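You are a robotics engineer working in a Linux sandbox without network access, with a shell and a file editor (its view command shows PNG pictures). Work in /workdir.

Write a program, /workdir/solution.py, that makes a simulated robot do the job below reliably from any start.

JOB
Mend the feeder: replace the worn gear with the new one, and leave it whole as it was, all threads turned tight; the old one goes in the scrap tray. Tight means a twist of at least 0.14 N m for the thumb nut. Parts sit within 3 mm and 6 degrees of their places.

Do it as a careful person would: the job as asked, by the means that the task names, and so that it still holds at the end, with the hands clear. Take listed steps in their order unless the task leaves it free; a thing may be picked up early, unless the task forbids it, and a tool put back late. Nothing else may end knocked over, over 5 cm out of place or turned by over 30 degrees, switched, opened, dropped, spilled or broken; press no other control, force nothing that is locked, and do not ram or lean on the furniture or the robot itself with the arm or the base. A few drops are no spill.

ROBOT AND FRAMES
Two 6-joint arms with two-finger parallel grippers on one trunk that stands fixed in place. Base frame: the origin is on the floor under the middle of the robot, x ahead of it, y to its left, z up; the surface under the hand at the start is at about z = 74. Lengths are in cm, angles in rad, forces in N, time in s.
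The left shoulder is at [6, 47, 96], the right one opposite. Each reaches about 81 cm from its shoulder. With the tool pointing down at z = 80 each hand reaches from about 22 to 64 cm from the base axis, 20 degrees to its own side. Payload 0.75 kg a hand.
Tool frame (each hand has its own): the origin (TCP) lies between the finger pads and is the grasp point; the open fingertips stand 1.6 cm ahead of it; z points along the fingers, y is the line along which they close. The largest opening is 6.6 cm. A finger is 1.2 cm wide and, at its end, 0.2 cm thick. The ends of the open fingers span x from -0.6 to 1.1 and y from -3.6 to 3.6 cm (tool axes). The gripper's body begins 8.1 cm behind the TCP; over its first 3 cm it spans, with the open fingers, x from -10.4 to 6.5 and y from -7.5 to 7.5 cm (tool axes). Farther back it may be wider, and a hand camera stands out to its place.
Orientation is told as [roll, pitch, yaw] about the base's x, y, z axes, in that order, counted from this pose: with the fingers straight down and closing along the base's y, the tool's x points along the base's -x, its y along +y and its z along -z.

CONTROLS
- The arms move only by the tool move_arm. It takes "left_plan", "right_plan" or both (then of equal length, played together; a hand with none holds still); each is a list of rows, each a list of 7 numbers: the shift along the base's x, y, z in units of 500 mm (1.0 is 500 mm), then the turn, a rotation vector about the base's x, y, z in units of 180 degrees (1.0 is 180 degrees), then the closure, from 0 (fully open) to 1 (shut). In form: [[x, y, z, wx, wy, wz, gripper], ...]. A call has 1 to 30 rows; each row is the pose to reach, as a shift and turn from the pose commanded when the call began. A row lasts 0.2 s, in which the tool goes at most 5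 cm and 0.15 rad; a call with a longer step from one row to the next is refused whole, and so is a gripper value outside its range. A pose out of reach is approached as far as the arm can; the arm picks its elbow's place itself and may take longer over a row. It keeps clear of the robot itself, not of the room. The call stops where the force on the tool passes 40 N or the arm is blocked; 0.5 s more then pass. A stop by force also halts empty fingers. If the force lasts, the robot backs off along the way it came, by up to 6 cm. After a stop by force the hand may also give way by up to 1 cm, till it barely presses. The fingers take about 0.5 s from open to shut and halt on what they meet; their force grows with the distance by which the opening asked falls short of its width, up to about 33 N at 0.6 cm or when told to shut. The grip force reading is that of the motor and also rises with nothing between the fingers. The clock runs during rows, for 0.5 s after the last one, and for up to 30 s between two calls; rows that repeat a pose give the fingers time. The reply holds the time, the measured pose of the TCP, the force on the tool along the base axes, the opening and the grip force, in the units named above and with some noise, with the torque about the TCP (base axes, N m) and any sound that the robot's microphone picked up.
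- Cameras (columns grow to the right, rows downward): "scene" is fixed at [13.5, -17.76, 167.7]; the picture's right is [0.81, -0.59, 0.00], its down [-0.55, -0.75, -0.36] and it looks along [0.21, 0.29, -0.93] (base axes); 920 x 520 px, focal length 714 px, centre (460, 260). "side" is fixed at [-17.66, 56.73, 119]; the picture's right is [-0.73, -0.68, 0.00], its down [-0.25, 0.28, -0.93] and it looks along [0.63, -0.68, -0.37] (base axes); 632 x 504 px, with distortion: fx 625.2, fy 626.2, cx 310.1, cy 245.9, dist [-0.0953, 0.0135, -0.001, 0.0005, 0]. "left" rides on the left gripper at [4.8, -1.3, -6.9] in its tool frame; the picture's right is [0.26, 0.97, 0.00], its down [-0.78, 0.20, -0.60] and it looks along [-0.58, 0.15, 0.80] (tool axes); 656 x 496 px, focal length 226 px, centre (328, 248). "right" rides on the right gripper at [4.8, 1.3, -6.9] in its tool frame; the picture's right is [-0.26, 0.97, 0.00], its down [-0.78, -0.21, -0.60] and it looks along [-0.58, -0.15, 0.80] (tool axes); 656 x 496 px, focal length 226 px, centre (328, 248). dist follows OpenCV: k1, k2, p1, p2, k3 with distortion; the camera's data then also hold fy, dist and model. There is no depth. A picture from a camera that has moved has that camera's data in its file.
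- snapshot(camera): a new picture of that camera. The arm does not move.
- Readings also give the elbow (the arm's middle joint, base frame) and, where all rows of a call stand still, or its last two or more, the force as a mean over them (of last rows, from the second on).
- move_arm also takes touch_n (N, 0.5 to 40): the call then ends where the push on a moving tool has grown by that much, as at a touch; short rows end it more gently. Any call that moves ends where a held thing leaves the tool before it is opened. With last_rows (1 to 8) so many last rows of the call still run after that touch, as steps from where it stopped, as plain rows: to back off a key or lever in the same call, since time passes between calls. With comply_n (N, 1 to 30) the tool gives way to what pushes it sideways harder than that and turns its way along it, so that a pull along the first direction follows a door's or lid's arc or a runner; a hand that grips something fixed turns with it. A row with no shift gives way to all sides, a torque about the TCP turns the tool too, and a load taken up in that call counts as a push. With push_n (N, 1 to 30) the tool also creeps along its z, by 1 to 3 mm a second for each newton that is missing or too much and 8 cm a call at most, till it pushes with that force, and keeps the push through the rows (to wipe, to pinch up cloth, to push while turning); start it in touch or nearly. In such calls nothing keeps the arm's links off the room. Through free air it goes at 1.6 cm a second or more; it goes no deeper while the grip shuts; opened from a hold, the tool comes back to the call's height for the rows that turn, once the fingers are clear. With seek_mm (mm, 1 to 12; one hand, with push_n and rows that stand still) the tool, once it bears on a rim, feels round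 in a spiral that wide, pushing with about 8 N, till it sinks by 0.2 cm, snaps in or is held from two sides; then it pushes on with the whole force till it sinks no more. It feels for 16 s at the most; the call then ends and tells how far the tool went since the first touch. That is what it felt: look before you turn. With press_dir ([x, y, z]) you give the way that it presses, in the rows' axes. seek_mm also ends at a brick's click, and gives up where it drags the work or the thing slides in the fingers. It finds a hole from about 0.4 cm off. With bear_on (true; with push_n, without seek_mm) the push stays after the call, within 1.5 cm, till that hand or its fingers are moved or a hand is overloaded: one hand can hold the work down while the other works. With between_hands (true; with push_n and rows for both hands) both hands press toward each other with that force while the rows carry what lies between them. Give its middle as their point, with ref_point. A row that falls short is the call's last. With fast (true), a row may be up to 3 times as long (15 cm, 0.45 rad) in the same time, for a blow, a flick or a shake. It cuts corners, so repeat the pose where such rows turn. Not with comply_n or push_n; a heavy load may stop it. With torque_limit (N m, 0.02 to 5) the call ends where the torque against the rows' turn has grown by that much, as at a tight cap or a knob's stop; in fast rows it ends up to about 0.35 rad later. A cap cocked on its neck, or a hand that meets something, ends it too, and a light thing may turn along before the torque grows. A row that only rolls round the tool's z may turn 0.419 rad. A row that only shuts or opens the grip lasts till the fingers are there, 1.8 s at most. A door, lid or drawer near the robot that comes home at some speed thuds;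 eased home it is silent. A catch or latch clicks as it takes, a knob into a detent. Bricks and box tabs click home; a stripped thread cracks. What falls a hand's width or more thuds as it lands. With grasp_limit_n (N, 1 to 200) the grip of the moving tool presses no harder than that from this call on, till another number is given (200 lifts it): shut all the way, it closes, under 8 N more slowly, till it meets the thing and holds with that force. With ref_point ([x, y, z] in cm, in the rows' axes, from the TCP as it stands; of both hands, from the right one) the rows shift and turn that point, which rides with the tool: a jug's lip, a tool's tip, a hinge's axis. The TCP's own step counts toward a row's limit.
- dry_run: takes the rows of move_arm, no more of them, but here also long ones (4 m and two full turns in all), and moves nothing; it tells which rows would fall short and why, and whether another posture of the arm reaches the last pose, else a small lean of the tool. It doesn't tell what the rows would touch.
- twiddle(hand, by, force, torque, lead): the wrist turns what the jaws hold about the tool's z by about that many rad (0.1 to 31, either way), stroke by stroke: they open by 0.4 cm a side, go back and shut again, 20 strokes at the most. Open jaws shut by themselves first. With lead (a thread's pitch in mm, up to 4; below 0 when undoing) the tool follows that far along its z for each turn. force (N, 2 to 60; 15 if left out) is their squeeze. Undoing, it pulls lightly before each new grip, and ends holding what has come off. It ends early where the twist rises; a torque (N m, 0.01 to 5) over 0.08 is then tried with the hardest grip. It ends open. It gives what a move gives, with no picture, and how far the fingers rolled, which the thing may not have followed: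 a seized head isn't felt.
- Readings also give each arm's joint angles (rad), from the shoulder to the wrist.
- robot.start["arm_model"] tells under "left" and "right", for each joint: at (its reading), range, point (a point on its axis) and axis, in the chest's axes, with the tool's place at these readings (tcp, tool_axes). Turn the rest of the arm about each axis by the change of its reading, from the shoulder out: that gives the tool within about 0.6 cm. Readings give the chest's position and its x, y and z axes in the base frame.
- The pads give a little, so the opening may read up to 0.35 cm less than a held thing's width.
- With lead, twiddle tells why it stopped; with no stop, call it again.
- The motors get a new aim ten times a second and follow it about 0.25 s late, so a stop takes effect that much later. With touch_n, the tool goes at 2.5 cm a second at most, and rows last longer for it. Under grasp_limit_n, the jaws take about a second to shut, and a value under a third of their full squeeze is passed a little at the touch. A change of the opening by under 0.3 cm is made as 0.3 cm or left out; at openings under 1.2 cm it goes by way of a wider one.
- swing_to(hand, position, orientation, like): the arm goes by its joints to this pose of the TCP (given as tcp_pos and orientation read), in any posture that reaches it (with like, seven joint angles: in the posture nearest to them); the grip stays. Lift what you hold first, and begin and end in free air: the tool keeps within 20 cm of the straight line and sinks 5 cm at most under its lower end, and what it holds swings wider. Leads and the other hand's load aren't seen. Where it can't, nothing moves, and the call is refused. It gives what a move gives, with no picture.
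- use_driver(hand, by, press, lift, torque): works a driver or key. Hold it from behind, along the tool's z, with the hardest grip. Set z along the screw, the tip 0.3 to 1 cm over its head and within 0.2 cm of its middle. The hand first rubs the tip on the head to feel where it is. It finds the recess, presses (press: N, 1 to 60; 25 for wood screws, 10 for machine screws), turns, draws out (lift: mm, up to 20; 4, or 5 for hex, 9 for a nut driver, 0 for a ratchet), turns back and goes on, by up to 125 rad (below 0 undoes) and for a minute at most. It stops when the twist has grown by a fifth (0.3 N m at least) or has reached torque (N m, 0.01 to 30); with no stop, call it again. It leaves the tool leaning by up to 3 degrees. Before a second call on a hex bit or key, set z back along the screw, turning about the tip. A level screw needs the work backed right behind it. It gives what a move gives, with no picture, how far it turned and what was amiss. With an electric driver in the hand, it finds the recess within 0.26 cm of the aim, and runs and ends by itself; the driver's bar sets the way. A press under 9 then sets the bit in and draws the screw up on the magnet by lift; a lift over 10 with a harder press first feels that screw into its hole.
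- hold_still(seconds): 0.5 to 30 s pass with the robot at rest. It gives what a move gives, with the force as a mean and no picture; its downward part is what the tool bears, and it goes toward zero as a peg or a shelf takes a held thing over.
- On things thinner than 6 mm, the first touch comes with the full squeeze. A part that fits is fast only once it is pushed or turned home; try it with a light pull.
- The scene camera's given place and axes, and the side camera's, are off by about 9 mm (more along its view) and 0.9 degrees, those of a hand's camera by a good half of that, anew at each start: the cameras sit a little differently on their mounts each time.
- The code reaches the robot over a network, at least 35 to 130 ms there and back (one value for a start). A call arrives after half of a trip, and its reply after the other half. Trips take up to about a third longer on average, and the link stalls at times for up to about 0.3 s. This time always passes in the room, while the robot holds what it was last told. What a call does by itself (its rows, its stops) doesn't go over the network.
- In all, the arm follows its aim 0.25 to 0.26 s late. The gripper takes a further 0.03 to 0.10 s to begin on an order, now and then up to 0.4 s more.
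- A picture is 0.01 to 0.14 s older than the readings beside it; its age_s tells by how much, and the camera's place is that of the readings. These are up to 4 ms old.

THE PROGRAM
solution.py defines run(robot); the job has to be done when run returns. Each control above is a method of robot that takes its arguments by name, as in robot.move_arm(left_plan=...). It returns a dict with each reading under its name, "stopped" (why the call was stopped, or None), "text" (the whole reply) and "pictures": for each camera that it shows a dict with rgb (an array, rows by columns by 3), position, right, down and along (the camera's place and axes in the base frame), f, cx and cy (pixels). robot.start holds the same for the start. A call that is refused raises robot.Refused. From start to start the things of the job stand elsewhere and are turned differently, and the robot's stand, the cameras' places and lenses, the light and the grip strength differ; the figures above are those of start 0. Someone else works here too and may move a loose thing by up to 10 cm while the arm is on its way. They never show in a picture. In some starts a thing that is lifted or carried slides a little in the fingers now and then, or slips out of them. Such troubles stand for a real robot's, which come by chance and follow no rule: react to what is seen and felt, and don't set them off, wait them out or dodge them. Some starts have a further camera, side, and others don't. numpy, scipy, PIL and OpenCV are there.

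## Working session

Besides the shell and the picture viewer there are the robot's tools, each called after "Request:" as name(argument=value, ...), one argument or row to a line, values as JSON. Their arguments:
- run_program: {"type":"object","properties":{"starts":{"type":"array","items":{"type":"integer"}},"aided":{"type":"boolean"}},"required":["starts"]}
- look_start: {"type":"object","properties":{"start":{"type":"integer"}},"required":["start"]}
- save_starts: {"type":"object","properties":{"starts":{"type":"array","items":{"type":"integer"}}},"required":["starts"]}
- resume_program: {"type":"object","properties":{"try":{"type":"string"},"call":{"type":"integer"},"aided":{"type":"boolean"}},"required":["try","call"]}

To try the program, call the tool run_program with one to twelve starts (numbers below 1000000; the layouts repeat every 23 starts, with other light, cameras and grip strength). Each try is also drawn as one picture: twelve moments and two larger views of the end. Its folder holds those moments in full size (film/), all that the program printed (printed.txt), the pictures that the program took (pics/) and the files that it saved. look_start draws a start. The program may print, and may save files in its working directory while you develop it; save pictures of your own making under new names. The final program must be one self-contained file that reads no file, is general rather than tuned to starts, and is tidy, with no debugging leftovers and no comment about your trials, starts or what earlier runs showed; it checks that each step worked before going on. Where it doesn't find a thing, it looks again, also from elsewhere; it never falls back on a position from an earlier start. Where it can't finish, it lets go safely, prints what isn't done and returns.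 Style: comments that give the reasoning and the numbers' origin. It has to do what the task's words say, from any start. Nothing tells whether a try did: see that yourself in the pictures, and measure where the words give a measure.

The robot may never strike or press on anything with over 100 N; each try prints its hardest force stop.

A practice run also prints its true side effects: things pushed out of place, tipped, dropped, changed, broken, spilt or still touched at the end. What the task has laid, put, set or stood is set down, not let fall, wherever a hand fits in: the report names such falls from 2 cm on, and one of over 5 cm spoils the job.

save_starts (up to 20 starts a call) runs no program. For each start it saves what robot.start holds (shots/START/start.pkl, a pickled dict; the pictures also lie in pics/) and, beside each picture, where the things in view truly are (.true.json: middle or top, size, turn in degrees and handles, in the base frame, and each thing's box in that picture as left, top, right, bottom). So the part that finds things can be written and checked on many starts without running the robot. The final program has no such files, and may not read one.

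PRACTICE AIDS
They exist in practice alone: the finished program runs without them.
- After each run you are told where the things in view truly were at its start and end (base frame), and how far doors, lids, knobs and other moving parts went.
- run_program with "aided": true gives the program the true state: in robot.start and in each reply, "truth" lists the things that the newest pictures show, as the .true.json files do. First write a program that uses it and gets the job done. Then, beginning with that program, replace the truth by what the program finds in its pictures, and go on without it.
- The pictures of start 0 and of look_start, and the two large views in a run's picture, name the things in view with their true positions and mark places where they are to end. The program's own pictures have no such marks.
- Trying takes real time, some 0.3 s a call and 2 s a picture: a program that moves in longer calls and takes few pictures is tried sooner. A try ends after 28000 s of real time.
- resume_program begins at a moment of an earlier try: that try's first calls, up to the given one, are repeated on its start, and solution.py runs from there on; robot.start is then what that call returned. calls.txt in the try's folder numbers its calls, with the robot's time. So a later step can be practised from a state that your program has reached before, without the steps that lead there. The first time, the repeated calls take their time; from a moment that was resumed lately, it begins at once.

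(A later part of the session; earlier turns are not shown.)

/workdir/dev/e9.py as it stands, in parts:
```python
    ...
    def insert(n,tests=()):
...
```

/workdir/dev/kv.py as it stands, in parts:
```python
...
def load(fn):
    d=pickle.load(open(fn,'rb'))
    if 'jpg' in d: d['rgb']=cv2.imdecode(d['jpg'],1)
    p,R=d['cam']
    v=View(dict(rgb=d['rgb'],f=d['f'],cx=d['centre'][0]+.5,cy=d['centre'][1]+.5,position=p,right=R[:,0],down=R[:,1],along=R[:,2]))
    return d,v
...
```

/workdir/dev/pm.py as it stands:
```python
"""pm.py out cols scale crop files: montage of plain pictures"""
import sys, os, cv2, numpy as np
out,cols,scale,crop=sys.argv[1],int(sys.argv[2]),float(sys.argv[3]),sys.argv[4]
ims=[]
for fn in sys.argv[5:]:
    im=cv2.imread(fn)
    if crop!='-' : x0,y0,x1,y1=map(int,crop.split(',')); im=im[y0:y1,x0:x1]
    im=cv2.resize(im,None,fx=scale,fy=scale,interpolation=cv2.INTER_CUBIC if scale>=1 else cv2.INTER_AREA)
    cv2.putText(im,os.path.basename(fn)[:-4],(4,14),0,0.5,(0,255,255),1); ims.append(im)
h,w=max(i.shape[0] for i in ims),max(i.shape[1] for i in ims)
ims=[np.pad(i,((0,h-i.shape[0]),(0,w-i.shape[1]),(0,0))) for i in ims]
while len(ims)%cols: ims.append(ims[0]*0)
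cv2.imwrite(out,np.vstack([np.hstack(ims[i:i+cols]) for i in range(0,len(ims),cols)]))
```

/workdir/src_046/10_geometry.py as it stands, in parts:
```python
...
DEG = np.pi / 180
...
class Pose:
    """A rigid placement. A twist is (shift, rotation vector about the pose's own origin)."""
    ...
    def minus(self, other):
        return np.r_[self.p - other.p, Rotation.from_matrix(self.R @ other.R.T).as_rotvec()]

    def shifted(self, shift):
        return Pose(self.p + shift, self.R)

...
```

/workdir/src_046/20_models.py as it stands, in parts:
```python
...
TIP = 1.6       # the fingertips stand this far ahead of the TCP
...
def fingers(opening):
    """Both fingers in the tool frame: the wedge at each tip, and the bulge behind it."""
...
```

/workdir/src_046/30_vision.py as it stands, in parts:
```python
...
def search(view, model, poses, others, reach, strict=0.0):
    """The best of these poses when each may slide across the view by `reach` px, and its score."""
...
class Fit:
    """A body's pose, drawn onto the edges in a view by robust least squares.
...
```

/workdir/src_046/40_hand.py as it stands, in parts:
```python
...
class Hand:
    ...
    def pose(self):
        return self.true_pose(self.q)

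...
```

```bash
cd /workdir; sed -n 1,14p runs/047_start2052/log.txt | cut -c1-200; grep -E '^(fixed|WIDER|PIC|      TRUE|MOVE|MISHAP)' runs/047_start2052/log.txt | sed -n 1,135p | cut -c1-140
```

```text
PIC k001_scene
feeder 0.79 [42.67  5.69 74.  ] -0.03
sight tray ['0.88 [-9.63 -3.79]', '0.88 [-9.63 -3.79]']
sight new ['0.78 [-13.04  11.15]', '0.78 [-13.04  11.15]', '0.31 [-11.65  15.62]', '0.25 [-8.78  9.43]', '0.21 [ 8.08 34.18]']
      TRUE new [-13.    11.     0.41] est-true [-0.14  0.06 -0.01] yaw -65.00 tilt 0 est tilt 0.00
fingers left 0.89 93 [-0.19 -0.33  0.02 -0.    0.    0.01]
fixed left 60 0.96 181 [-2.81 -1.42 -0.58] [-3.93  4.34 -5.34]
PIC k002_calib
fingers left 1.00 82 [ 0.28  0.38 -0.75  0.01  0.   -0.01]
fixed left 6 0.95 164 [ 0.12 -0.35 -0.2 ] [-0.25 -0.34 -0.05]
PIC k003_calib
WORKER left [('left', np.float64(57.0), True), ('right', np.float64(64.2), False)]
MOVE take off wheel #10
fixed left 6 0.99 250 [ 0.16  0.05 -0.09] [-1.08 -1.26 -0.26]
PIC k001_scene
      TRUE new [-13.    11.     0.41] est-true [-0.14  0.06 -0.01] yaw -65.00 tilt 0 est tilt 0.00
fixed left 60 0.96 181 [-2.81 -1.42 -0.58] [-3.93  4.34 -5.34]
PIC k002_calib
fixed left 6 0.95 164 [ 0.12 -0.35 -0.2 ] [-0.25 -0.34 -0.05]
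PIC k003_calib
MOVE take off wheel #10
fixed left 6 0.99 250 [ 0.16  0.05 -0.09] [-1.08 -1.26 -0.26]
PIC k004_wheel_reach_for
fixed left 6 0.98 250 [-0.1   0.07 -0.06] [-0.04  0.02 -0.11]
PIC k005_wheel_reach_for
fixed left 6 0.30 69 [0.02 0.16 0.09] [-1.25 -0.48  0.35]
      TRUE wheel [ 1.6 13.7  3. ] est-true [-2.26 -0.01 -0.17] yaw -169.00 tilt 1 est tilt 0.97
PIC k006_wheel_lay_aside
fixed left 6 0.33 71 [-0.11 -0.03 -0.07] [-0.36 -0.6  -0.3 ]
PIC k007_wheel_set_down
      TRUE wheel [ 1.6 14.3 -0. ] est-true [-2.23  0.08 -0.11] yaw -169.00 tilt 0 est tilt 0.00
MOVE take off nut #48
fixed left 6 0.98 295 [ 0.38 -0.03  0.06] [-0.07 -0.28 -0.03]
PIC k008_nut_reach_for
fixed left 6 0.99 290 [ 0.01 -0.01 -0.02] [-0.03  0.25 -0.08]
PIC k009_nut_reach_for
fixed left 9 0.48 82 [-0.31 -0.03 -0.12] [-0.34  0.3   0.71]
      TRUE nut [-3.1  18.    3.01] est-true [-2.37 -0.38 -0.04] yaw 108.00 tilt 2 est tilt 0.59
PIC k010_nut_lay_aside
fixed left 9 0.43 89 [-0.8  -0.62 -0.27] [ 0.38 -0.28 -2.02]
PIC k011_nut_set_down
      TRUE nut [-3.3  18.7   0.01] est-true [-2.34 -0.39 -0.07] yaw 107.00 tilt 0 est tilt 0.00
MOVE take off cover #157
fixed left 13 0.97 253 [-0.27  0.05 -0.07] [-0.    0.87  0.08]
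PIC k012_cover_reach_for
fixed left 6 0.95 280 [-0.1   0.01 -0.13] [ 0.1   0.24 -0.03]
PIC k013_cover_reach_for
fixed left 6 0.28 13 [ 0.34 -0.12  0.1 ] [-0.13  0.05  0.16]
      TRUE cover [10.7 17.   3.1] est-true [-1.95  0.95 -0.11] yaw -90.00 tilt 1 est tilt 0.41
PIC k014_cover_lay_aside
fixed left 6 0.24 14 [-0.49  0.21 -0.17] [ 0.06  0.12 -0.33]
PIC k015_cover_set_down
      TRUE cover [10.4 17.4  0. ] est-true [-1.88  0.89 -0.11] yaw -89.00 tilt 0 est tilt 0.00
MOVE scrap worn #198
fixed left 6 0.95 263 [ 0.03 -0.08  0.13] [-0.09 -0.77 -0.17]
PIC k016_worn_reach_for
fixed left 6 0.93 241 [-0.03 -0.02 -0.  ] [ 0.04 -0.18  0.02]
PIC k017_worn_reach_for
fixed left 6 0.41 140 [ 0.21 -0.05  0.14] [-0.26 -1.64 -0.01]
      TRUE worn [-9.7  -2.7   5.61] est-true [ 0.27 -1.14  0.19] yaw -84.00 tilt 0 est tilt 1.90
PIC k018_worn_scrap
fixed left 6 0.35 108 [-0.16  0.2  -0.17] [-0.26 -0.36  0.31]
PIC k019_worn_set_down
      TRUE worn [-9.4  -3.9   0.41] est-true [ 0.49 -1.16 -0.05] yaw -84.00 tilt 0 est tilt 0.00
MOVE put on new #253
fixed left 6 0.00 0 [-0.28 -0.05 -0.46] [ 0.77  1.07 -0.56]
PIC k020_new_pick_up
      TRUE new [-13.    11.     0.41] est-true [-1.39 -1.41 -0.02] yaw -65.00 tilt 0 est tilt 0.00
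fixed left 6 0.22 4 [ 0.14  0.32 -0.02] [-0.04  0.13  0.14]
PIC k021_new_pick_up
      TRUE new [-13.    11.     0.41] est-true [-1.28 -1.61 -0.03] yaw -65.00 tilt 0 est tilt 0.00
fixed left 6 0.98 229 [0.06 0.05 0.06] [-0.   -0.59  0.11]
      TRUE new [-0.1  -0.3  11.91] est-true [-0.1   0.04  0.01] yaw -64.00 tilt 1 est tilt 1.99
PIC k022_new_put_on
fixed left 6 0.95 230 [-0.05 -0.01  0.01] [-0.01 -0.28  0.02]
      TRUE new [0.2  0.1  9.81] est-true [-0.09 -0.07 -0.14] yaw -64.00 tilt 1 est tilt 1.01
PIC k023_new_put_on
fixed left 18 0.93 268 [-0.05 -0.08 -0.05] [ 0.08 -0.22 -0.05]
      TRUE new [0.   0.   5.01] est-true [-0.01 -0.06  0.  ] yaw -64.00 tilt 1 est tilt 0.75
PIC k024_new_off_pin
fixed left 6 0.97 233 [-0.02 -0.05  0.02] [ 0.11 -0.23  0.01]
PIC k025_new_put_on
      TRUE new [0.   0.   5.01] est-true [-0.02 -0.02 -0.  ] yaw -64.00 tilt 0 est tilt 0.33
MOVE put on cover #319
fixed left 6 0.29 12 [-0.19  0.05 -0.13] [0.24 0.26 0.06]
PIC k026_cover_pick_up
      TRUE cover [ 3.9 21.4  0. ] est-true [ 3.99 -5.41 -0.11] yaw -90.00 tilt 0 est tilt 0.00
MISHAP the cover is not where it was #323
MOVE get clear of cover #323
MOVE find cover #329
PIC k027_scene
MOVE find cover #332
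PIC k028_scene
      TRUE cover [ 3.9 21.4  0. ] est-true [0.15 0.25 0.  ] yaw -90.00 tilt 0 est tilt 0.00
MOVE find wheel #333
PIC k029_scene
      TRUE wheel [ 1.6 14.3 -0. ] est-true [0.09 0.2  0.  ] yaw -169.00 tilt 0 est tilt 0.00
MOVE find nut #334
PIC k030_scene
      TRUE nut [-3.3  18.7   0.01] est-true [ 0.02  0.23 -0.01] yaw 107.00 tilt 0 est tilt 0.00
MOVE put on cover #335
fixed left 6 0.41 50 [-0.32 -0.39  0.06] [-0.65 -0.64  0.27]
PIC k031_cover_pick_up
      TRUE cover [ 3.9 21.4  0. ] est-true [-2.42  0.63 -0.28] yaw -90.00 tilt 0 est tilt 0.00
fixed left 6 0.38 60 [-0.41 -0.45  0.14] [-0.35 -0.56  0.06]
PIC k032_cover_pick_up
      TRUE cover [ 3.9 21.4  0. ] est-true [-2.47  0.22 -0.37] yaw -90.00 tilt 0 est tilt 0.00
fixed left 8 0.97 140 [-0.03  0.09  0.03] [ 0.04 -0.18 -0.  ]
      TRUE cover [ 0.4  0.  12.1] est-true [-0.04 -0.07 -0.06] yaw -90.00 tilt 0 est tilt 0.25
PIC k033_cover_put_on
fixed left 6 0.95 140 [-0.08 -0.04 -0.02] [-0.18 -0.21 -0.06]
      TRUE cover [ 0.   0.1 10.4] est-true [-0.04 -0.   -0.04] yaw -90.00 tilt 1 est tilt 1.20
PIC k034_cover_put_on
fixed left 17 0.93 160 [-0.04 -0.05 -0.04] [-0.19 -0.2  -0.03]
      TRUE cover [ 0.  -0.1  7.2] est-true [ 0.05  0.06 -0.06] yaw -90.00 tilt 0 est tilt 0.56
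PIC k035_cover_off_pin
fixed left 6 0.98 262 [ 0.08  0.03 -0.02] [-0.04  0.44  0.04]
PIC k036_cover_put_on
      TRUE cover [0.  0.  7.2] est-true [ 0.03 -0.04 -0.03] yaw -90.00 tilt 0 est tilt 0.38
MOVE put on nut #384
fixed left 6 0.36 74 [-0.56 -0.04 -0.11] [ 0.13 -0.62 -0.74]
PIC k037_nut_pick_up
      TRUE nut [-3.3  18.7   0.01] est-true [-1.99 -0.15  0.01] yaw 107.00 tilt 0 est tilt 0.00
fixed left 6 0.41 88 [-0.53 -0.2  -0.12] [ 0.15 -1.   -0.45]
PIC k038_nut_pick_up
      TRUE nut [-3.3  18.7   0.01] est-true [-2.09 -0.41 -0.03] yaw 107.00 tilt 0 est tilt 0.00
fixed left 6 0.95 263 [ 0.3  -0.07 -0.08] [ 0.12  0.26 -0.14]
      TRUE nut [-0.1  -3.1  10.91] est-true [-0.04  0.12  0.14] yaw 106.00 tilt 1 est tilt 2.18
PIC k039_nut_put_on
fixed left 6 0.97 286 [ 0.15  0.04 -0.03] [ 0.17  0.55 -0.07]
      TRUE nut [ 0.   -3.5   9.71] est-true [-0.01  0.05  0.11] yaw 118.00 tilt 1 est tilt 0.76
PIC k040_nut_put_on
fixed left 15 0.97 287 [ 0.01 -0.04 -0.02] [0.16 0.43 0.09]
      TRUE nut [ 0.1  -3.4   8.81] est-true [-0.11  0.01  0.06] yaw 116.00 tilt 1 est tilt 0.77
PIC k041_nut_off_pin
fixed left 16 0.96 284 [ 0.01 -0.04  0.04] [0.15 0.25 0.16]
      TRUE nut [ 0.   -3.3   8.51] est-true [-0.02 -0.04 -0.08] yaw 114.00 tilt 0 est tilt 1.32
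PIC k042_nut_off_pin
fixed left 6 0.98 289 [0.06 0.01 0.01] [0.16 0.38 0.04]
PIC k043_nut_put_on
      TRUE nut [ 0.   -3.3   8.51] est-true [-0.03 -0.02 -0.02] yaw 114.00 tilt 0 est tilt 0.48
MOVE fasten nut #430
fixed left 6 0.95 279 [-0.05 -0.01  0.01] [0.27 0.2  0.13]
PIC k044_nut_reach_for
fixed left 6 0.98 250 [-0.08  0.05 -0.08] [0.02 0.24 0.17]
PIC k045_nut_reach_for
MISHAP the fingers have no proper hold of the thumb nut #499
MOVE get clear of nut #499
fixed left 7 0.97 290 [0.02 0.   0.08] [-0.13 -0.39  0.27]
```

```bash
cd /workdir; sed -n 700,1015p runs/047_start2052/log.txt | grep -v '^   step' | cut -c1-160; sed -n 480,490p runs/047_start2052/calls.txt | cut -c1-400
```

```text
shut #609 p [-0.04 -3.32  8.58] off [-0.04 -0.02] lean [ 0.5 -0.5] B 4.3 F [-5  6] tw -0.08 w 2.03 q2 0.81 lead [ -3 -14  -1  -2  -7   2]
  screw #612 10.24 tw 0.13 over 0.03 w 2.05 B 8.1 z 8.58
  screw #613 9.24 tw 0.13 over 0.04 w 2.05 B 10.5 z 8.58
  screw #614 8.24 tw 0.12 over 0.03 w 2.05 B 12.7 z 8.58
  screw #615 7.24 tw 0.08 over -0.02 w 2.05 B 9.3 z 8.57
  screw #616 6.24 tw 0.16 over 0.07 w 2.05 B 7.4 z 8.58
  screw #617 5.99 tw 0.11 over 0.01 w 2.05 B 7.0 z 8.57
  screw #618 5.74 tw 0.11 over 0.01 w 2.05 B 8.1 z 8.58
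  screw #619 5.53 tw 0.09 over -0.01 w 2.05 B 8.3 z 8.56
shut #634 p [ 0.11 -3.61  8.6 ] off [ 0.11 -0.31] lean [0.5 1. ] B 0.7 F [ 7 -7] tw -0.10 w 1.96 q2 0.82 lead [  9 -10   1   6  24   1]
  screw #640 5.28 tw 0.04 over -0.06 w 1.96 B 7.1 z 8.61
  screw #641 5.03 tw 0.07 over -0.03 w 1.96 B 6.1 z 8.60
  screw #642 4.78 tw 0.07 over -0.02 w 1.96 B 8.5 z 8.59
  screw #643 4.53 tw 0.11 over 0.01 w 1.96 B 8.3 z 8.60
  screw #644 4.28 tw 0.09 over -0.00 w 1.96 B 8.7 z 8.58
  screw #645 4.03 tw 0.13 over 0.04 w 1.96 B 9.8 z 8.59
  screw #646 3.78 tw 0.13 over 0.04 w 1.96 B 9.9 z 8.56
  screw #647 3.53 tw 0.12 over 0.03 w 1.96 B 11.3 z 8.56
  screw #648 3.28 tw 0.16 over 0.06 w 1.94 B 13.0 z 8.57
  screw #649 3.03 tw 0.14 over 0.05 w 1.94 B 13.9 z 8.58
  screw #650 2.78 tw 0.19 over 0.09 w 1.94 B 14.5 z 8.57
  screw #651 2.68 tw 0.15 over 0.05 w 1.94 B 14.2 z 8.57
  screw #652 2.58 tw 0.17 over 0.08 w 1.94 B 14.5 z 8.56
  screw #653 2.48 tw 0.14 over 0.04 w 1.94 B 14.1 z 8.56
  screw #654 2.38 tw 0.24 over 0.15 w 1.94 B 14.7 z 8.59
  screw #655 2.28 tw 0.28 over 0.18 w 1.94 B 15.2 z 8.59
  screw #656 2.18 tw 0.34 over 0.25 w 1.93 B 14.3 z 8.58
fixed left 6 0.99 301 [ 0.   -0.    0.03] [-0.37  0.56  0.32]
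PIC k052__screw_down
sits nut 1.55 47 [-0.   -0.01 -0.05]
      TRUE nut [ 0.   -3.3   8.01] est-true [-0.01 -0.02 -0.06] yaw 110.00 tilt 0 est tilt 0.28
shut #671 p [ 0.13 -3.34  8.51] off [ 0.13 -0.04] lean [ 0.9 -0. ] B 3.5 F [-4  6] tw -0.08 w 2.72 q2 0.80 lead [  6 -18  13   5  -8  -1]
MISHAP the fingers have no proper hold of the thumb nut #671
MOVE get clear of nut #671
fixed left 6 0.99 301 [0.07 0.03 0.01] [-0.03  0.06  0.14]
PIC k053_nut_recover
sits nut 1.67 48 [-0.02 -0.01 -0.09]
      TRUE nut [ 0.   -3.3   8.01] est-true [-0.02 -0.02 -0.1 ] yaw 110.00 tilt 0 est tilt 0.54
MOVE fasten nut #681
fixed left 6 0.95 297 [ 0.01 -0.02 -0.01] [-0.01  0.2   0.07]
PIC k054_nut_reach_for
fixed left 6 0.97 291 [-0.02 -0.03 -0.02] [-0.06  0.15 -0.02]
PIC k055_nut_reach_for
shut #697 p [-0.02 -3.36  8.56] off [-0.02 -0.06] lean [ 0.4 -0.6] B 5.6 F [-1  1] tw 0.00 w 2.05 q2 0.80 lead [ -1 -14   4  -1  -9   0]
  screw #699 1.93 tw 0.30 over 0.20 w 1.96 B 3.6 z 8.55
  screw #700 1.83 tw 0.14 over 0.04 w 1.93 B 3.3 z 8.55
  screw #701 1.73 tw 0.20 over 0.10 w 1.87 B 2.8 z 8.55
  screw #702 1.63 tw 0.12 over 0.02 w 1.8 B 1.6 z 8.55
  screw #703 1.53 tw -0.03 over -0.13 w 1.71 B 4.4 z 8.55
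  screw #704 1.43 tw -0.02 over -0.11 w 1.6 B 3.9 z 8.53
NOTE 705 left stopped in row 1 (left hand): the held thing left the tool; the commanded pose is now the measured one ['stopped in row 1 (left hand): the held th
MISHAP the left wrist was stopped #705
MOVE get clear of nut #705
fixed left 6 1.00 241 [0.08 0.02 0.01] [0.03 0.02 0.05]
PIC k056_nut_recover
sits nut 1.44 45 [-0.02  0.01  0.01]
      TRUE nut [ 0.   -3.3   8.01] est-true [-0.02  0.01 -0.  ] yaw 109.00 tilt 0 est tilt 0.27
MOVE fasten nut #713
fixed left 6 1.00 282 [-0.03  0.    0.01] [ 0.01  0.16 -0.01]
PIC k057_nut_reach_for
fixed left 6 0.99 286 [-0.02  0.01 -0.13] [ 0.02  0.2  -0.05]
PIC k058_nut_reach_for
shut #729 p [-0.13 -3.29  8.62] off [-0.13  0.01] lean [ 0.3 -0.3] B 3.2 F [-8  9] tw -0.07 w 2.05 q2 0.82 lead [ -3  -9 -12  -1   2   3]
  screw #732 1.18 tw 0.19 over 0.10 w 2.02 B 5.0 z 8.63
  screw #733 1.08 tw 0.34 over 0.24 w 2.02 B 3.0 z 8.61
  screw #734 0.98 tw 0.18 over 0.08 w 1.93 B 3.0 z 8.64
  screw #735 0.88 tw 0.06 over -0.03 w 1.85 B 2.5 z 8.63
  screw #736 0.78 tw 0.13 over 0.03 w 1.82 B 4.8 z 8.62
  screw #737 0.68 tw 0.02 over -0.07 w 1.71 B 1.9 z 8.63
NOTE 738 left stopped in row 1 (left hand): the held thing left the tool; the commanded pose is now the measured one ['stopped in row 1 (left hand): the held th
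MISHAP the left wrist was stopped #738
MOVE get clear of nut #738
fixed left 6 1.00 238 [ 0.07 -0.02  0.05] [ 0.   -0.05  0.02]
PIC k059_nut_recover
sits nut 1.62 45 [-0.03 -0.01 -0.02]
      TRUE nut [ 0.   -3.3   8.01] est-true [-0.03 -0.01 -0.03] yaw 108.00 tilt 0 est tilt 0.37
MOVE fasten nut #745
fixed left 6 1.00 250 [-0.02  0.01 -0.01] [-0.04  0.07 -0.  ]
PIC k060_nut_reach_for
fixed left 6 0.99 285 [-0.05 -0.04 -0.02] [ 0.04  0.13 -0.05]
PIC k061_nut_reach_for
shut #762 p [-0.12 -3.3   8.57] off [-0.12 -0.  ] lean [ 0.1 -0.6] B 6.5 F [-2  2] tw 0.06 w 2.05 q2 0.82 lead [-5 -8 -7 -2 -3  1]
  screw #764 0.43 tw 0.36 over 0.27 w 2.05 B 9.1 z 8.58
  screw #765 0.33 tw 0.14 over 0.04 w 2.02 B 6.4 z 8.59
  screw #766 0.23 tw 0.27 over 0.17 w 2.02 B 4.8 z 8.56
  screw #767 0.13 tw 0.09 over -0.01 w 1.96 B 5.6 z 8.59
  screw #768 0.03 tw 0.21 over 0.12 w 1.91 B 4.4 z 8.58
  screw #769 -0.07 tw 0.09 over -0.01 w 1.84 B 6.6 z 8.58
  screw #770 -0.17 tw -0.02 over -0.11 w 1.64 B 4.4 z 8.56
  screw #771 -0.27 tw -0.04 over -0.14 w 0.0 B -1.2 z 8.54
NOTE 772 left stopped in row 1 (left hand): the held thing left the tool; the commanded pose is now the measured one ['stopped in row 1 (left hand): the held th
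MISHAP the left wrist was stopped #772
MOVE get clear of nut #772
fixed left 6 0.96 283 [0.08 0.03 0.05] [-0.01 -0.08  0.05]
PIC k062_nut_recover
sits nut 1.50 45 [-0.03 -0.01 -0.05]
      TRUE nut [ 0.   -3.3   8.01] est-true [-0.04 -0.01 -0.06] yaw 101.00 tilt 0 est tilt 0.47
MOVE fasten nut #779
fixed left 6 0.95 286 [-0.07 -0.01 -0.  ] [ 0.04  0.13 -0.04]
PIC k063_nut_reach_for
fixed left 6 0.99 284 [-0.05 -0.01 -0.07] [ 0.01  0.13 -0.04]
PIC k064_nut_reach_for
shut #796 p [-0.08 -3.34  8.6 ] off [-0.08 -0.04] lean [ 0.2 -0.5] B 4.6 F [-5  6] tw 0.01 w 2.03 q2 0.81 lead [ -3 -10   2  -2  -5  -6]
  screw #798 -0.52 tw 0.48 over 0.38 w 2.05 B 6.4 z 8.59
  screw #799 -0.62 tw 0.21 over 0.11 w 2.07 B 6.6 z 8.59
  screw #800 -0.72 tw 0.21 over 0.12 w 2.02 B 7.1 z 8.58
  screw #801 -0.82 tw 0.32 over 0.22 w 2.02 B 3.5 z 8.59
  screw #802 -0.92 tw 0.12 over 0.03 w 1.94 B 3.9 z 8.59
  screw #803 -1.02 tw 0.02 over -0.08 w 1.89 B 3.6 z 8.61
  screw #804 -1.12 tw 0.14 over 0.04 w 1.84 B 4.0 z 8.60
fixed left 6 1.00 287 [ 0.1  -0.01  0.03] [ 0.04 -0.05 -0.4 ]
PIC k065__screw_down
sits nut 1.63 52 [-0.02 -0.02 -0.07]
      TRUE nut [ 0.   -3.3   8.01] est-true [-0.02 -0.03 -0.08] yaw 98.00 tilt 0 est tilt 0.46
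shut #821 p [ 0.01 -3.21  8.55] off [0.02 0.09] lean [ 0.5 -0.7] B 5.0 F [ 1 -2] tw 0.09 w 2.68 q2 0.80 lead [ -2 -10 -10   2  -4   0]
MISHAP the fingers have no proper hold of the thumb nut #821
MOVE get clear of nut #821
fixed left 6 0.99 300 [-0.04  0.03  0.03] [-0.    0.03  0.22]
PIC k066_nut_recover
sits nut 1.61 46 [-0.04 -0.01 -0.07]
      TRUE nut [ 0.   -3.3   8.01] est-true [-0.05 -0.01 -0.08] yaw 98.00 tilt 0 est tilt 0.51
MOVE fasten nut #830
fixed left 6 0.97 292 [-0.02 -0.01 -0.02] [0.02 0.03 0.14]
PIC k067_nut_reach_for
fixed left 6 0.99 287 [-0.03 -0.03 -0.03] [0.01 0.07 0.05]
PIC k068_nut_reach_for
shut #845 p [-0.08 -3.4   8.55] off [-0.07 -0.1 ] lean [ 0.2 -0.6] B 3.4 F [-5  6] tw 0.03 w 2.03 q2 0.80 lead [-4 -9 -5  0  3  1]
  screw #849 -1.37 tw 0.11 over 0.01 w 1.96 B 5.0 z 8.58
  screw #850 -1.62 tw 0.22 over 0.13 w 1.82 B 5.7 z 8.58
  screw #851 -1.72 tw 0.11 over 0.01 w 1.67 B 1.6 z 8.54
NOTE 852 left stopped in row 1 (left hand): the held thing left the tool; the commanded pose is now the measured one ['stopped in row 1 (left hand): the held th
MISHAP the left wrist was stopped #852
MOVE get clear of nut #852
fixed left 6 1.00 243 [ 0.07 -0.01  0.01] [-0.03 -0.09  0.1 ]
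PIC k069_nut_recover
sits nut 1.55 45 [-0.03 -0.01 -0.05]
      TRUE nut [ 0.   -3.3   8.01] est-true [-0.04 -0.02 -0.06] yaw 97.00 tilt 0 est tilt 0.34
MOVE fasten nut #859
fixed left 6 0.99 248 [-0.03  0.03  0.  ] [0.02 0.09 0.06]
PIC k070_nut_reach_for
fixed left 6 0.99 288 [-0.05  0.   -0.03] [ 0.03  0.14 -0.04]
PIC k071_nut_reach_for
shut #875 p [-0.06 -3.39  8.57] off [-0.05 -0.09] lean [ 0.2 -0.5] B 2.4 F [-7  8] tw 0.02 w 2.03 q2 0.80 lead [ -4 -16  -4   0  -4   0]
  screw #878 -1.97 tw 0.15 over 0.05 w 1.96 B 3.6 z 8.57
  screw #879 -2.22 tw 0.25 over 0.16 w 1.8 B 2.4 z 8.58
  screw #880 -2.32 tw 0.11 over 0.01 w 1.69 B 1.4 z 8.59
  screw #881 -2.42 tw 0.15 over 0.05 w 1.64 B 1.7 z 8.60
NOTE 882 left stopped in row 1 (left hand): the held thing left the tool; the commanded pose is now the measured one ['stopped in row 1 (left hand): the held th
MISHAP the left wrist was stopped #882
MOVE get clear of nut #882
fixed left 6 0.97 278 [ 0.07 -0.01  0.02] [ 0.02 -0.14  0.04]
PIC k072_nut_recover
sits nut 1.60 46 [-0.02 -0.   -0.03]
      TRUE nut [ 0.   -3.3   8.01] est-true [-0.03 -0.   -0.04] yaw 97.00 tilt 0 est tilt 0.53
MOVE fasten nut #889
fixed left 6 0.95 291 [-0.04 -0.    0.  ] [ 0.01  0.1  -0.  ]
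PIC k073_nut_reach_for
fixed left 6 0.98 284 [-0.13  0.07 -0.15] [0.13 0.23 0.08]
PIC k074_nut_reach_for
shut #908 p [-0.06 -3.38  8.65] off [-0.06 -0.08] lean [-0.  -0.2] B 7.0 F [-4  4] tw 0.07 w 2.05 q2 0.83 lead [-3 -3 -9 -4 -2 -1]
  screw #910 -2.67 tw 0.46 over 0.37 w 2.05 B 8.0 z 8.65
  screw #911 -2.77 tw 0.42 over 0.32 w 2.07 B 8.6 z 8.65
fixed left 6 0.99 289 [ 0.09 -0.07  0.1 ] [-0.2  -0.13 -0.02]
PIC k075__screw_down
sits nut 1.63 50 [-0.04 -0.02 -0.04]
      TRUE nut [ 0.   -3.3   8.01] est-true [-0.04 -0.02 -0.05] yaw 96.00 tilt 0 est tilt 0.58
shut #930 p [-0.21 -3.35  8.55] off [-0.21 -0.05] lean [-0.1 -0.8] B 6.9 F [ 3 -5] tw -0.10 w 2.07 q2 0.82 lead [-5 -7 -9  1 -3  6]
  screw #931 -2.82 tw 0.23 over 0.13 w 2.07 B 6.1 z 8.56
  screw #932 -2.87 tw 0.32 over 0.22 w 2.05 B 5.5 z 8.55
PROBE 0.22
MOVE put on wheel #940
480 566.5 s move_arm
481 567.3 s move_arm
482 568.3 s move_arm
483 569.1 s swing_to
484 570.3 s move_arm
485 572.5 s move_arm
486 575.0 s move_arm
487 575.8 s move_arm
488 576.7 s move_arm
489 577.9 s move_arm
490 578.7 s move_arm
```

```bash
cd /workdir; ls runs/046_start2055/pics | head -8; cat runs/046_start2055/pics/$(ls runs/046_start2055/pics | grep json | sed -n 3p); cat > dev/m3.py <<'EOF'
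import sys; sys.path.insert(0,'/workdir/dev')
from kv import *
for fn in sorted(glob.glob(f'/workdir/runs/{sys.argv[1]}/k*.pkl'))[1:int(sys.argv[2])]:
    d,view=load(fn)
    if 'tool' not in d or d['held']: continue
    model,tool,camera=fingers(d['width']),Pose(*d['tool']),view.pose
    out=[]
    for dd in np.arange(-2.8,2.9,0.4):
        s,sc=search(view,model,[tool.shifted(camera.R[:,2]*dd)],(),50)
        start=Pose(s@[0,0,TIP]-tool.R[:,2]*TIP,tool.R)
        fit=Fit(view,model,start,tool,[0.5]*3+[0.4*DEG]*3,reaches=(6,4,3,2,1.5))
        out.append((fit.share,sc,dd,fit.count,tool.R.T@fit.pose.minus(tool)[:3]))
    b=max(out,key=lambda e:e[0]); s=max(out,key=lambda e:e[1])
    print(os.path.basename(fn),d['width'],'best share',*np.round(b[:4],2),b[4],'best score',*np.round(s[:4],2),s[4])
EOF
python3 dev/m3.py 047_start2052 16; echo; python3 dev/m3.py 047_start2055 10;  echo; python3 dev/m3.py 047_start2049 10
```

```text
000_left.json
000_left.png
000_right.json
000_right.png
000_scene.json
000_scene.png
000_side.json
000_side.png
{"position": [38.19, 0.7, 172.78], "right": [-0.2264, 0.974, 0.0], "down": [0.972, 0.2259, -0.0645], "along": [-0.0628, -0.0146, -0.9979], "f": 602.0, "cx": 460.0, "cy": 260.0, "age_s": 0.102}k002_calib.pkl 6.61 best share 0.95 0.55 1.2 86.0 [-0.24  0.32  0.76] best score 0.89 0.77 -0.0 93.0 [ 0.   -0.01  0.01]
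k003_calib.pkl 3.01 best share 0.96 0.71 -0.0 80.0 [-0.21  0.18  0.63] best score 0.96 0.73 0.4 80.0 [-0.21  0.18  0.63]
k004_wheel_reach_for.pkl 4.39 best share 0.99 0.65 -0.4 86.0 [-0.19  0.16  0.57] best score 0.99 0.9 0.4 86.0 [-0.19  0.16  0.57]
k005_wheel_reach_for.pkl 4.39 best share 0.99 0.67 -0.0 86.0 [-0.18  0.16  0.57] best score 0.99 0.88 0.4 86.0 [-0.18  0.16  0.57]
k007_wheel_set_down.pkl 4.45 best share 1.0 1.0 0.4 85.0 [-0.2   0.17  0.61] best score 1.0 1.0 0.4 85.0 [-0.2   0.17  0.61]
k008_nut_reach_for.pkl 3.24 best share 0.99 0.86 -0.0 82.0 [-0.2   0.17  0.6 ] best score 0.99 0.96 0.4 82.0 [-0.2   0.17  0.6 ]
k009_nut_reach_for.pkl 3.24 best share 0.99 0.61 -0.8 84.0 [-0.2   0.17  0.61] best score 0.98 0.94 0.4 80.0 [-0.2   0.17  0.61]
k011_nut_set_down.pkl 3.22 best share 1.0 0.7 -0.4 83.0 [-0.2   0.16  0.6 ] best score 1.0 0.89 0.4 83.0 [-0.2   0.16  0.6 ]
k012_cover_reach_for.pkl 4.82 best share 0.97 0.65 -0.0 85.0 [-0.19  0.16  0.58] best score 0.97 0.86 0.4 85.0 [-0.19  0.16  0.58]
k013_cover_reach_for.pkl 4.82 best share 0.98 0.85 0.4 85.0 [-0.19  0.16  0.58] best score 0.98 0.86 0.8 85.0 [-0.19  0.16  0.58]
k015_cover_set_down.pkl 4.82 best share 1.0 0.64 -0.4 88.0 [-0.18  0.16  0.57] best score 1.0 0.88 0.4 88.0 [-0.18  0.16  0.57]
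k016_worn_reach_for.pkl 2.63 best share 0.95 0.88 0.4 77.0 [-0.22  0.17  0.65] best score 0.95 0.89 0.8 77.0 [-0.22  0.17  0.65]

k002_calib.pkl 6.6 best share 0.99 0.71 -0.8 102.0 [ 0.   -0.01 -0.  ] best score 0.99 0.99 -0.0 102.0 [ 0.   -0.01 -0.  ]
k003_calib.pkl 3.0 best share 0.97 0.62 -1.2 88.0 [-0.01 -0.01  0.03] best score 0.97 0.87 -0.4 88.0 [-0.01 -0.01  0.03]
k004_wheel_reach_for.pkl 4.4 best share 1.0 0.59 -0.8 96.0 [-0.   -0.01 -0.  ] best score 1.0 0.85 -0.4 96.0 [-0.   -0.01 -0.  ]
k005_wheel_reach_for.pkl 4.4 best share 1.0 0.62 -0.8 96.0 [-0.   -0.01 -0.  ] best score 1.0 0.85 -0.0 96.0 [-0.   -0.01 -0.  ]
k007_wheel_set_down.pkl 4.38 best share 1.0 0.64 -0.8 97.0 [ 0.   -0.   -0.02] best score 1.0 0.87 -0.4 97.0 [ 0.   -0.   -0.02]
k008_nut_reach_for.pkl 3.18 best share 1.0 0.61 -1.2 92.0 [ 0.   -0.   -0.02] best score 1.0 0.94 -0.4 92.0 [ 0.   -0.   -0.02]
k009_nut_reach_for.pkl 3.18 best share 1.0 0.58 -1.2 92.0 [ 0.   -0.   -0.02] best score 1.0 0.91 -0.4 92.0 [ 0.   -0.   -0.02]

k002_calib.pkl 6.6 best share 1.0 0.86 -0.4 90.0 [-0.    0.    0.01] best score 1.0 1.0 -0.0 90.0 [-0.    0.    0.01]
k003_calib.pkl 3.01 best share 0.98 0.67 -1.2 79.0 [-0.    0.    0.03] best score 0.98 0.86 -0.0 79.0 [-0.01  0.    0.04]
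k004_wheel_reach_for.pkl 4.4 best share 1.0 0.52 -2.0 84.0 [0.01 0.   0.02] best score 1.0 0.87 -0.0 84.0 [0.01 0.   0.02]
k005_wheel_reach_for.pkl 4.4 best share 0.98 0.62 -0.8 82.0 [0.   0.   0.04] best score 0.98 0.82 -0.0 82.0 [0.01 0.   0.04]
k007_wheel_set_down.pkl 4.37 best share 1.0 0.4 -2.8 85.0 [ 0.02 -0.01 -0.02] best score 1.0 0.93 -0.0 84.0 [ 0.02 -0.01 -0.02]
k008_nut_reach_for.pkl 3.19 best share 1.0 0.46 -2.8 81.0 [ 0.01 -0.    0.  ] best score 1.0 0.96 -0.0 81.0 [ 0.01 -0.    0.  ]
k009_nut_reach_for.pkl 3.19 best share 1.0 0.46 -2.8 81.0 [ 0.01 -0.    0.01] best score 1.0 0.97 -0.0 81.0 [ 0.01 -0.    0.01]
```

```bash
cd /workdir; OV=1 python3 dev/kv.py v/a2052.png 1 2.5 100,80,600,330 runs/047_start2052/k002_calib.pkl runs/047_start2052/k003_calib.pkl
```

```text
(no output)
```

View /workdir/v/a2052.png

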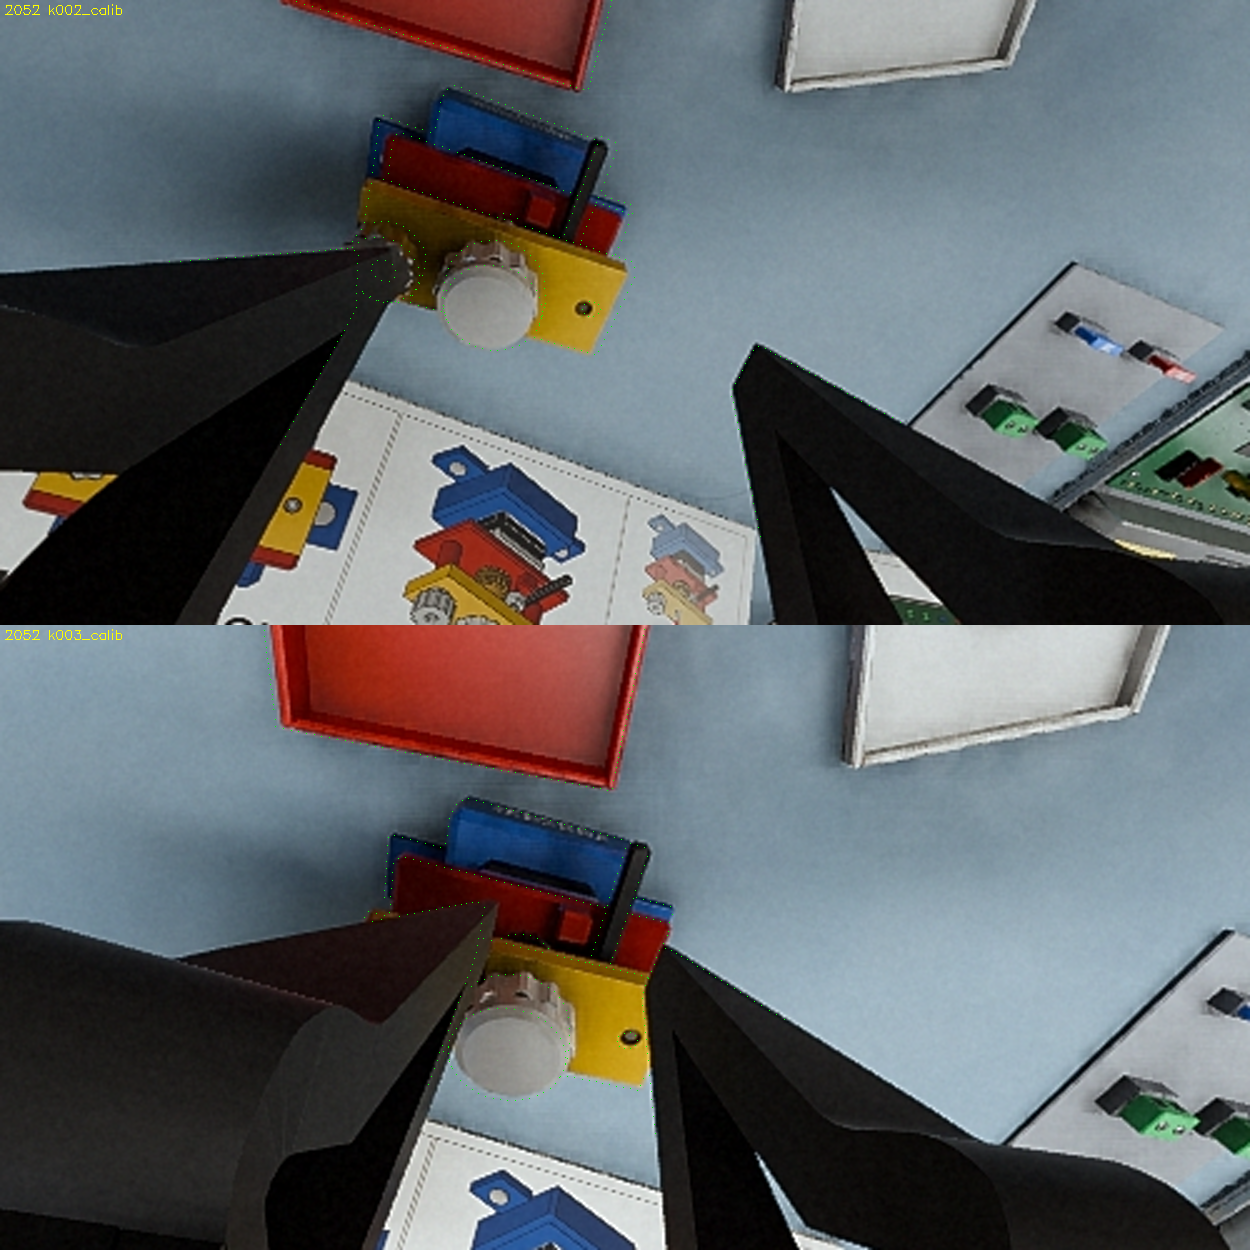

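```bash
cd /workdir; cat runs/046_start2055/printed.txt; ls runs/046_start2055/pics | grep png | tr '\n' ' '; echo; cat runs/046_start2049/printed.txt;  ls runs/046_start2049/pics | grep png | tr '\n' ' '; echo; for f in runs/0[2-4]*/log.txt; do grep '^fingers' $f | sed -n 2p | sed "s|^|$(echo $f | cut -d/ -f2) |"; done | tr -d '[]' | awk '{d=sqrt($6*$6+$7*$7+$8*$8); print d,$1,$3,$4}' | sort -n | awk '{a[NR]=$0} END{for(i=1;i<=NR;i++) if(i%20==0||i>NR-12) print i,a[i]}'
```

```text
Trying again: the new gear is not where it was.
Trying again: the fingers came down on something at the new gear.
Trying again: the new gear is not where it was.
Trying again: the fingers came down on something at the new gear.
Trying again: the new gear is not to be seen.
Trying again: the fingers came down on something at the new gear.
Trying again: the new gear is not where it was.
Trying again: the fingers came down on something at the new gear.
Trying again: the new gear is not to be seen.
Trying again: the fingers came down on something at the new gear.
Trying again: the new gear is not where it was.
000_left.png 000_right.png 000_scene.png 000_side.png 003_scene.png 007_right.png 010_right.png 012_right.png 017_right.png 024_right.png 046_right.png 063_right.png 068_right.png 076_right.png 1003_right.png 1008_right.png 1022_right.png 1034_right.png 1039_right.png 1059_scene.png 172_right.png 189_right.png 194_right.png 200_right.png 220_right.png 237_right.png 242_right.png 247_right.png 272_right.png 288_right.png 294_left.png 296_left.png 298_left.png 302_left.png 309_left.png 320_left.png 338_left.png 345_right.png 354_scene.png 359_right.png 365_right.png 383_scene.png 387_right.png 393_right.png 403_scene.png 408_right.png 414_right.png 433_scene.png 436_right.png 438_right.png 441_right.png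 451_scene.png 456_right.png 462_right.png 480_scene.png 484_right.png 489_right.png 497_scene.png 502_right.png 508_right.png 527_scene.png 530_right.png 532_right.png 535_right.png 545_scene.png 550_right.png 556_right.png 576_scene.png 580_right.png 586_right.png 595_scene.png 600_right.png 606_right.png 620_right.png 626_right.png 647_right.png 662_right.png 683_right.png 692_right.png 701_right.png 704_right.png 712_right.png 717_right.png 722_right.png 739_right.png 746_right.png 761_right.png 770_right.png 774_right.png 780_right.png 792_right.png 799_right.png 813_right.png 823_right.png 827_right.png 832_right.png 961_right.png 987_right.png 993_right.png 
Trying again: the thumb nut is not where it was.
Trying again: the fingers came down on something at the thumb nut.
000_left.png 000_right.png 000_scene.png 000_side.png 003_scene.png 007_left.png 010_left.png 012_left.png 017_left.png 024_left.png 039_left.png 056_left.png 061_left.png 069_left.png 156_left.png 171_left.png 175_left.png 181_left.png 199_left.png 214_left.png 218_left.png 224_left.png 247_left.png 265_left.png 270_left.png 276_left.png 289_left.png 297_left.png 322_left.png 329_left.png 334_left.png 340_left.png 356_left.png 364_left.png 374_left.png 378_left.png 385_left.png 389_left.png 397_scene.png 400_right.png 402_right.png 404_right.png 410_right.png 473_right.png 547_scene.png 551_left.png 557_left.png 581_left.png 584_left.png 601_left.png 608_left.png 613_left.png 618_left.png 756_left.png 777_left.png 783_left.png 796_left.png 804_left.png 814_left.png 826_left.png 830_left.png 853_scene.png 
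20 0.0316228 047_start2049 left 0.99
40 0.0768115 045_start1203 right 0.94
60 82 025_start1036 left 0.91
80 88 029_start1073 left 0.94
100 94 024_start1029 left 0.90
110 97 030_start1075 left 0.87
111 98 029_start1069 left 0.94
112 101 025_start1042 right 0.92
113 101 030_start1076 left 0.96
114 102 026_start1047 left 0.97
115 103 024_start1032 left 0.79
116 106 028_start1058 left 0.92
117 108 027_start1050 left 0.86
118 108 029_start1071 right 0.95
119 109 025_start1037 left 0.96
120 111 028_start1066 right 0.93
121 113 030_start1077 left 0.98
```

View /workdir/runs/046_start2055/film.png

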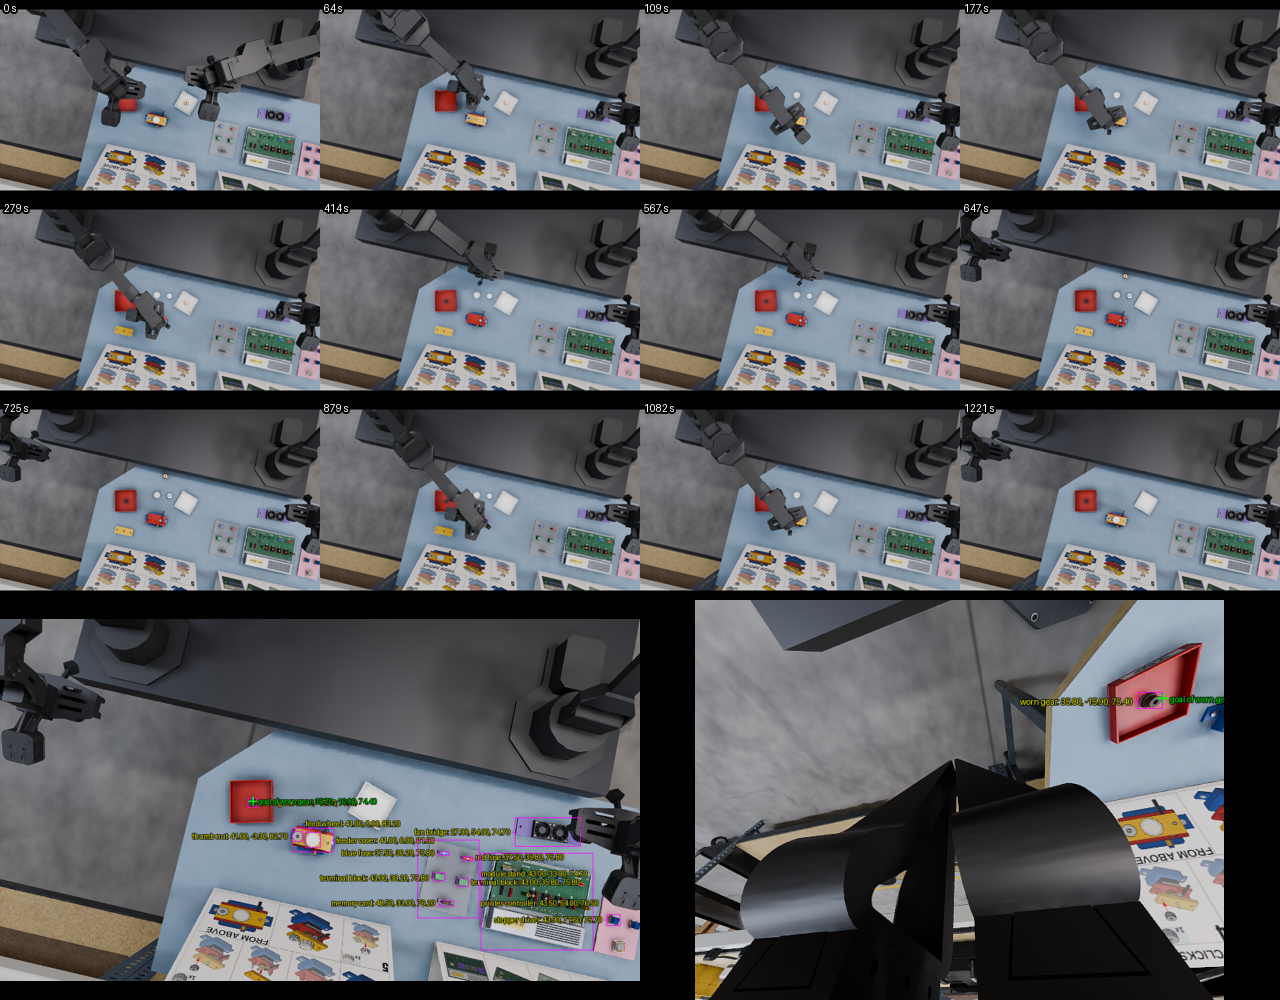

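```bash
cd /workdir; P=runs/046_start2055/pics; python3 dev/pm.py v/b2055.png 3 0.66 - $P/338_left.png $P/345_right.png $P/354_scene.png $P/359_right.png $P/365_right.png $P/387_right.png $P/393_right.png $P/600_right.png $P/606_right.png; sed -n 355,384p runs/046_start2055/calls.txt | tr '\n' ';'; cat $P/365_right.json; echo; cat $P/606_right.json
```

```text
355 449.0 s snapshot;356 450.2 s move_arm;357 451.0 s move_arm;358 451.8 s move_arm;359 452.6 s move_arm;360 454.1 s move_arm;361 454.9 s swing_to;362 459.5 s move_arm;363 460.4 s swing_to;364 460.5 s snapshot;365 465.0 s move_arm;366 471.6 s move_arm;367 474.7 s move_arm;368 475.5 s swing_to;369 475.6 s snapshot;370 477.1 s move_arm;371 478.2 s move_arm;372 479.0 s move_arm;373 479.8 s move_arm;374 480.6 s move_arm;375 480.7 s snapshot;376 482.1 s move_arm;377 482.9 s move_arm;378 483.7 s move_arm;379 484.5 s move_arm;380 485.4 s move_arm;381 486.2 s move_arm;382 487.0 s move_arm;383 487.8 s move_arm;384 488.6 s swing_to;{"position": [25.04, -1.9, 85.09], "right": [-0.2548, -0.9664, 0.0339], "down": [-0.7548, 0.2207, 0.6178], "along": [-0.6045, 0.1318, -0.7857], "f": 225.6, "cx": 328.0, "cy": 248.0, "age_s": 0.054}
{"position": [25.37, -1.94, 85.07], "right": [-0.2597, -0.9652, 0.0323], "down": [-0.741, 0.2206, 0.6343], "along": [-0.6193, 0.1408, -0.7724], "f": 225.6, "cx": 328.0, "cy": 248.0, "age_s": 0.031}
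```

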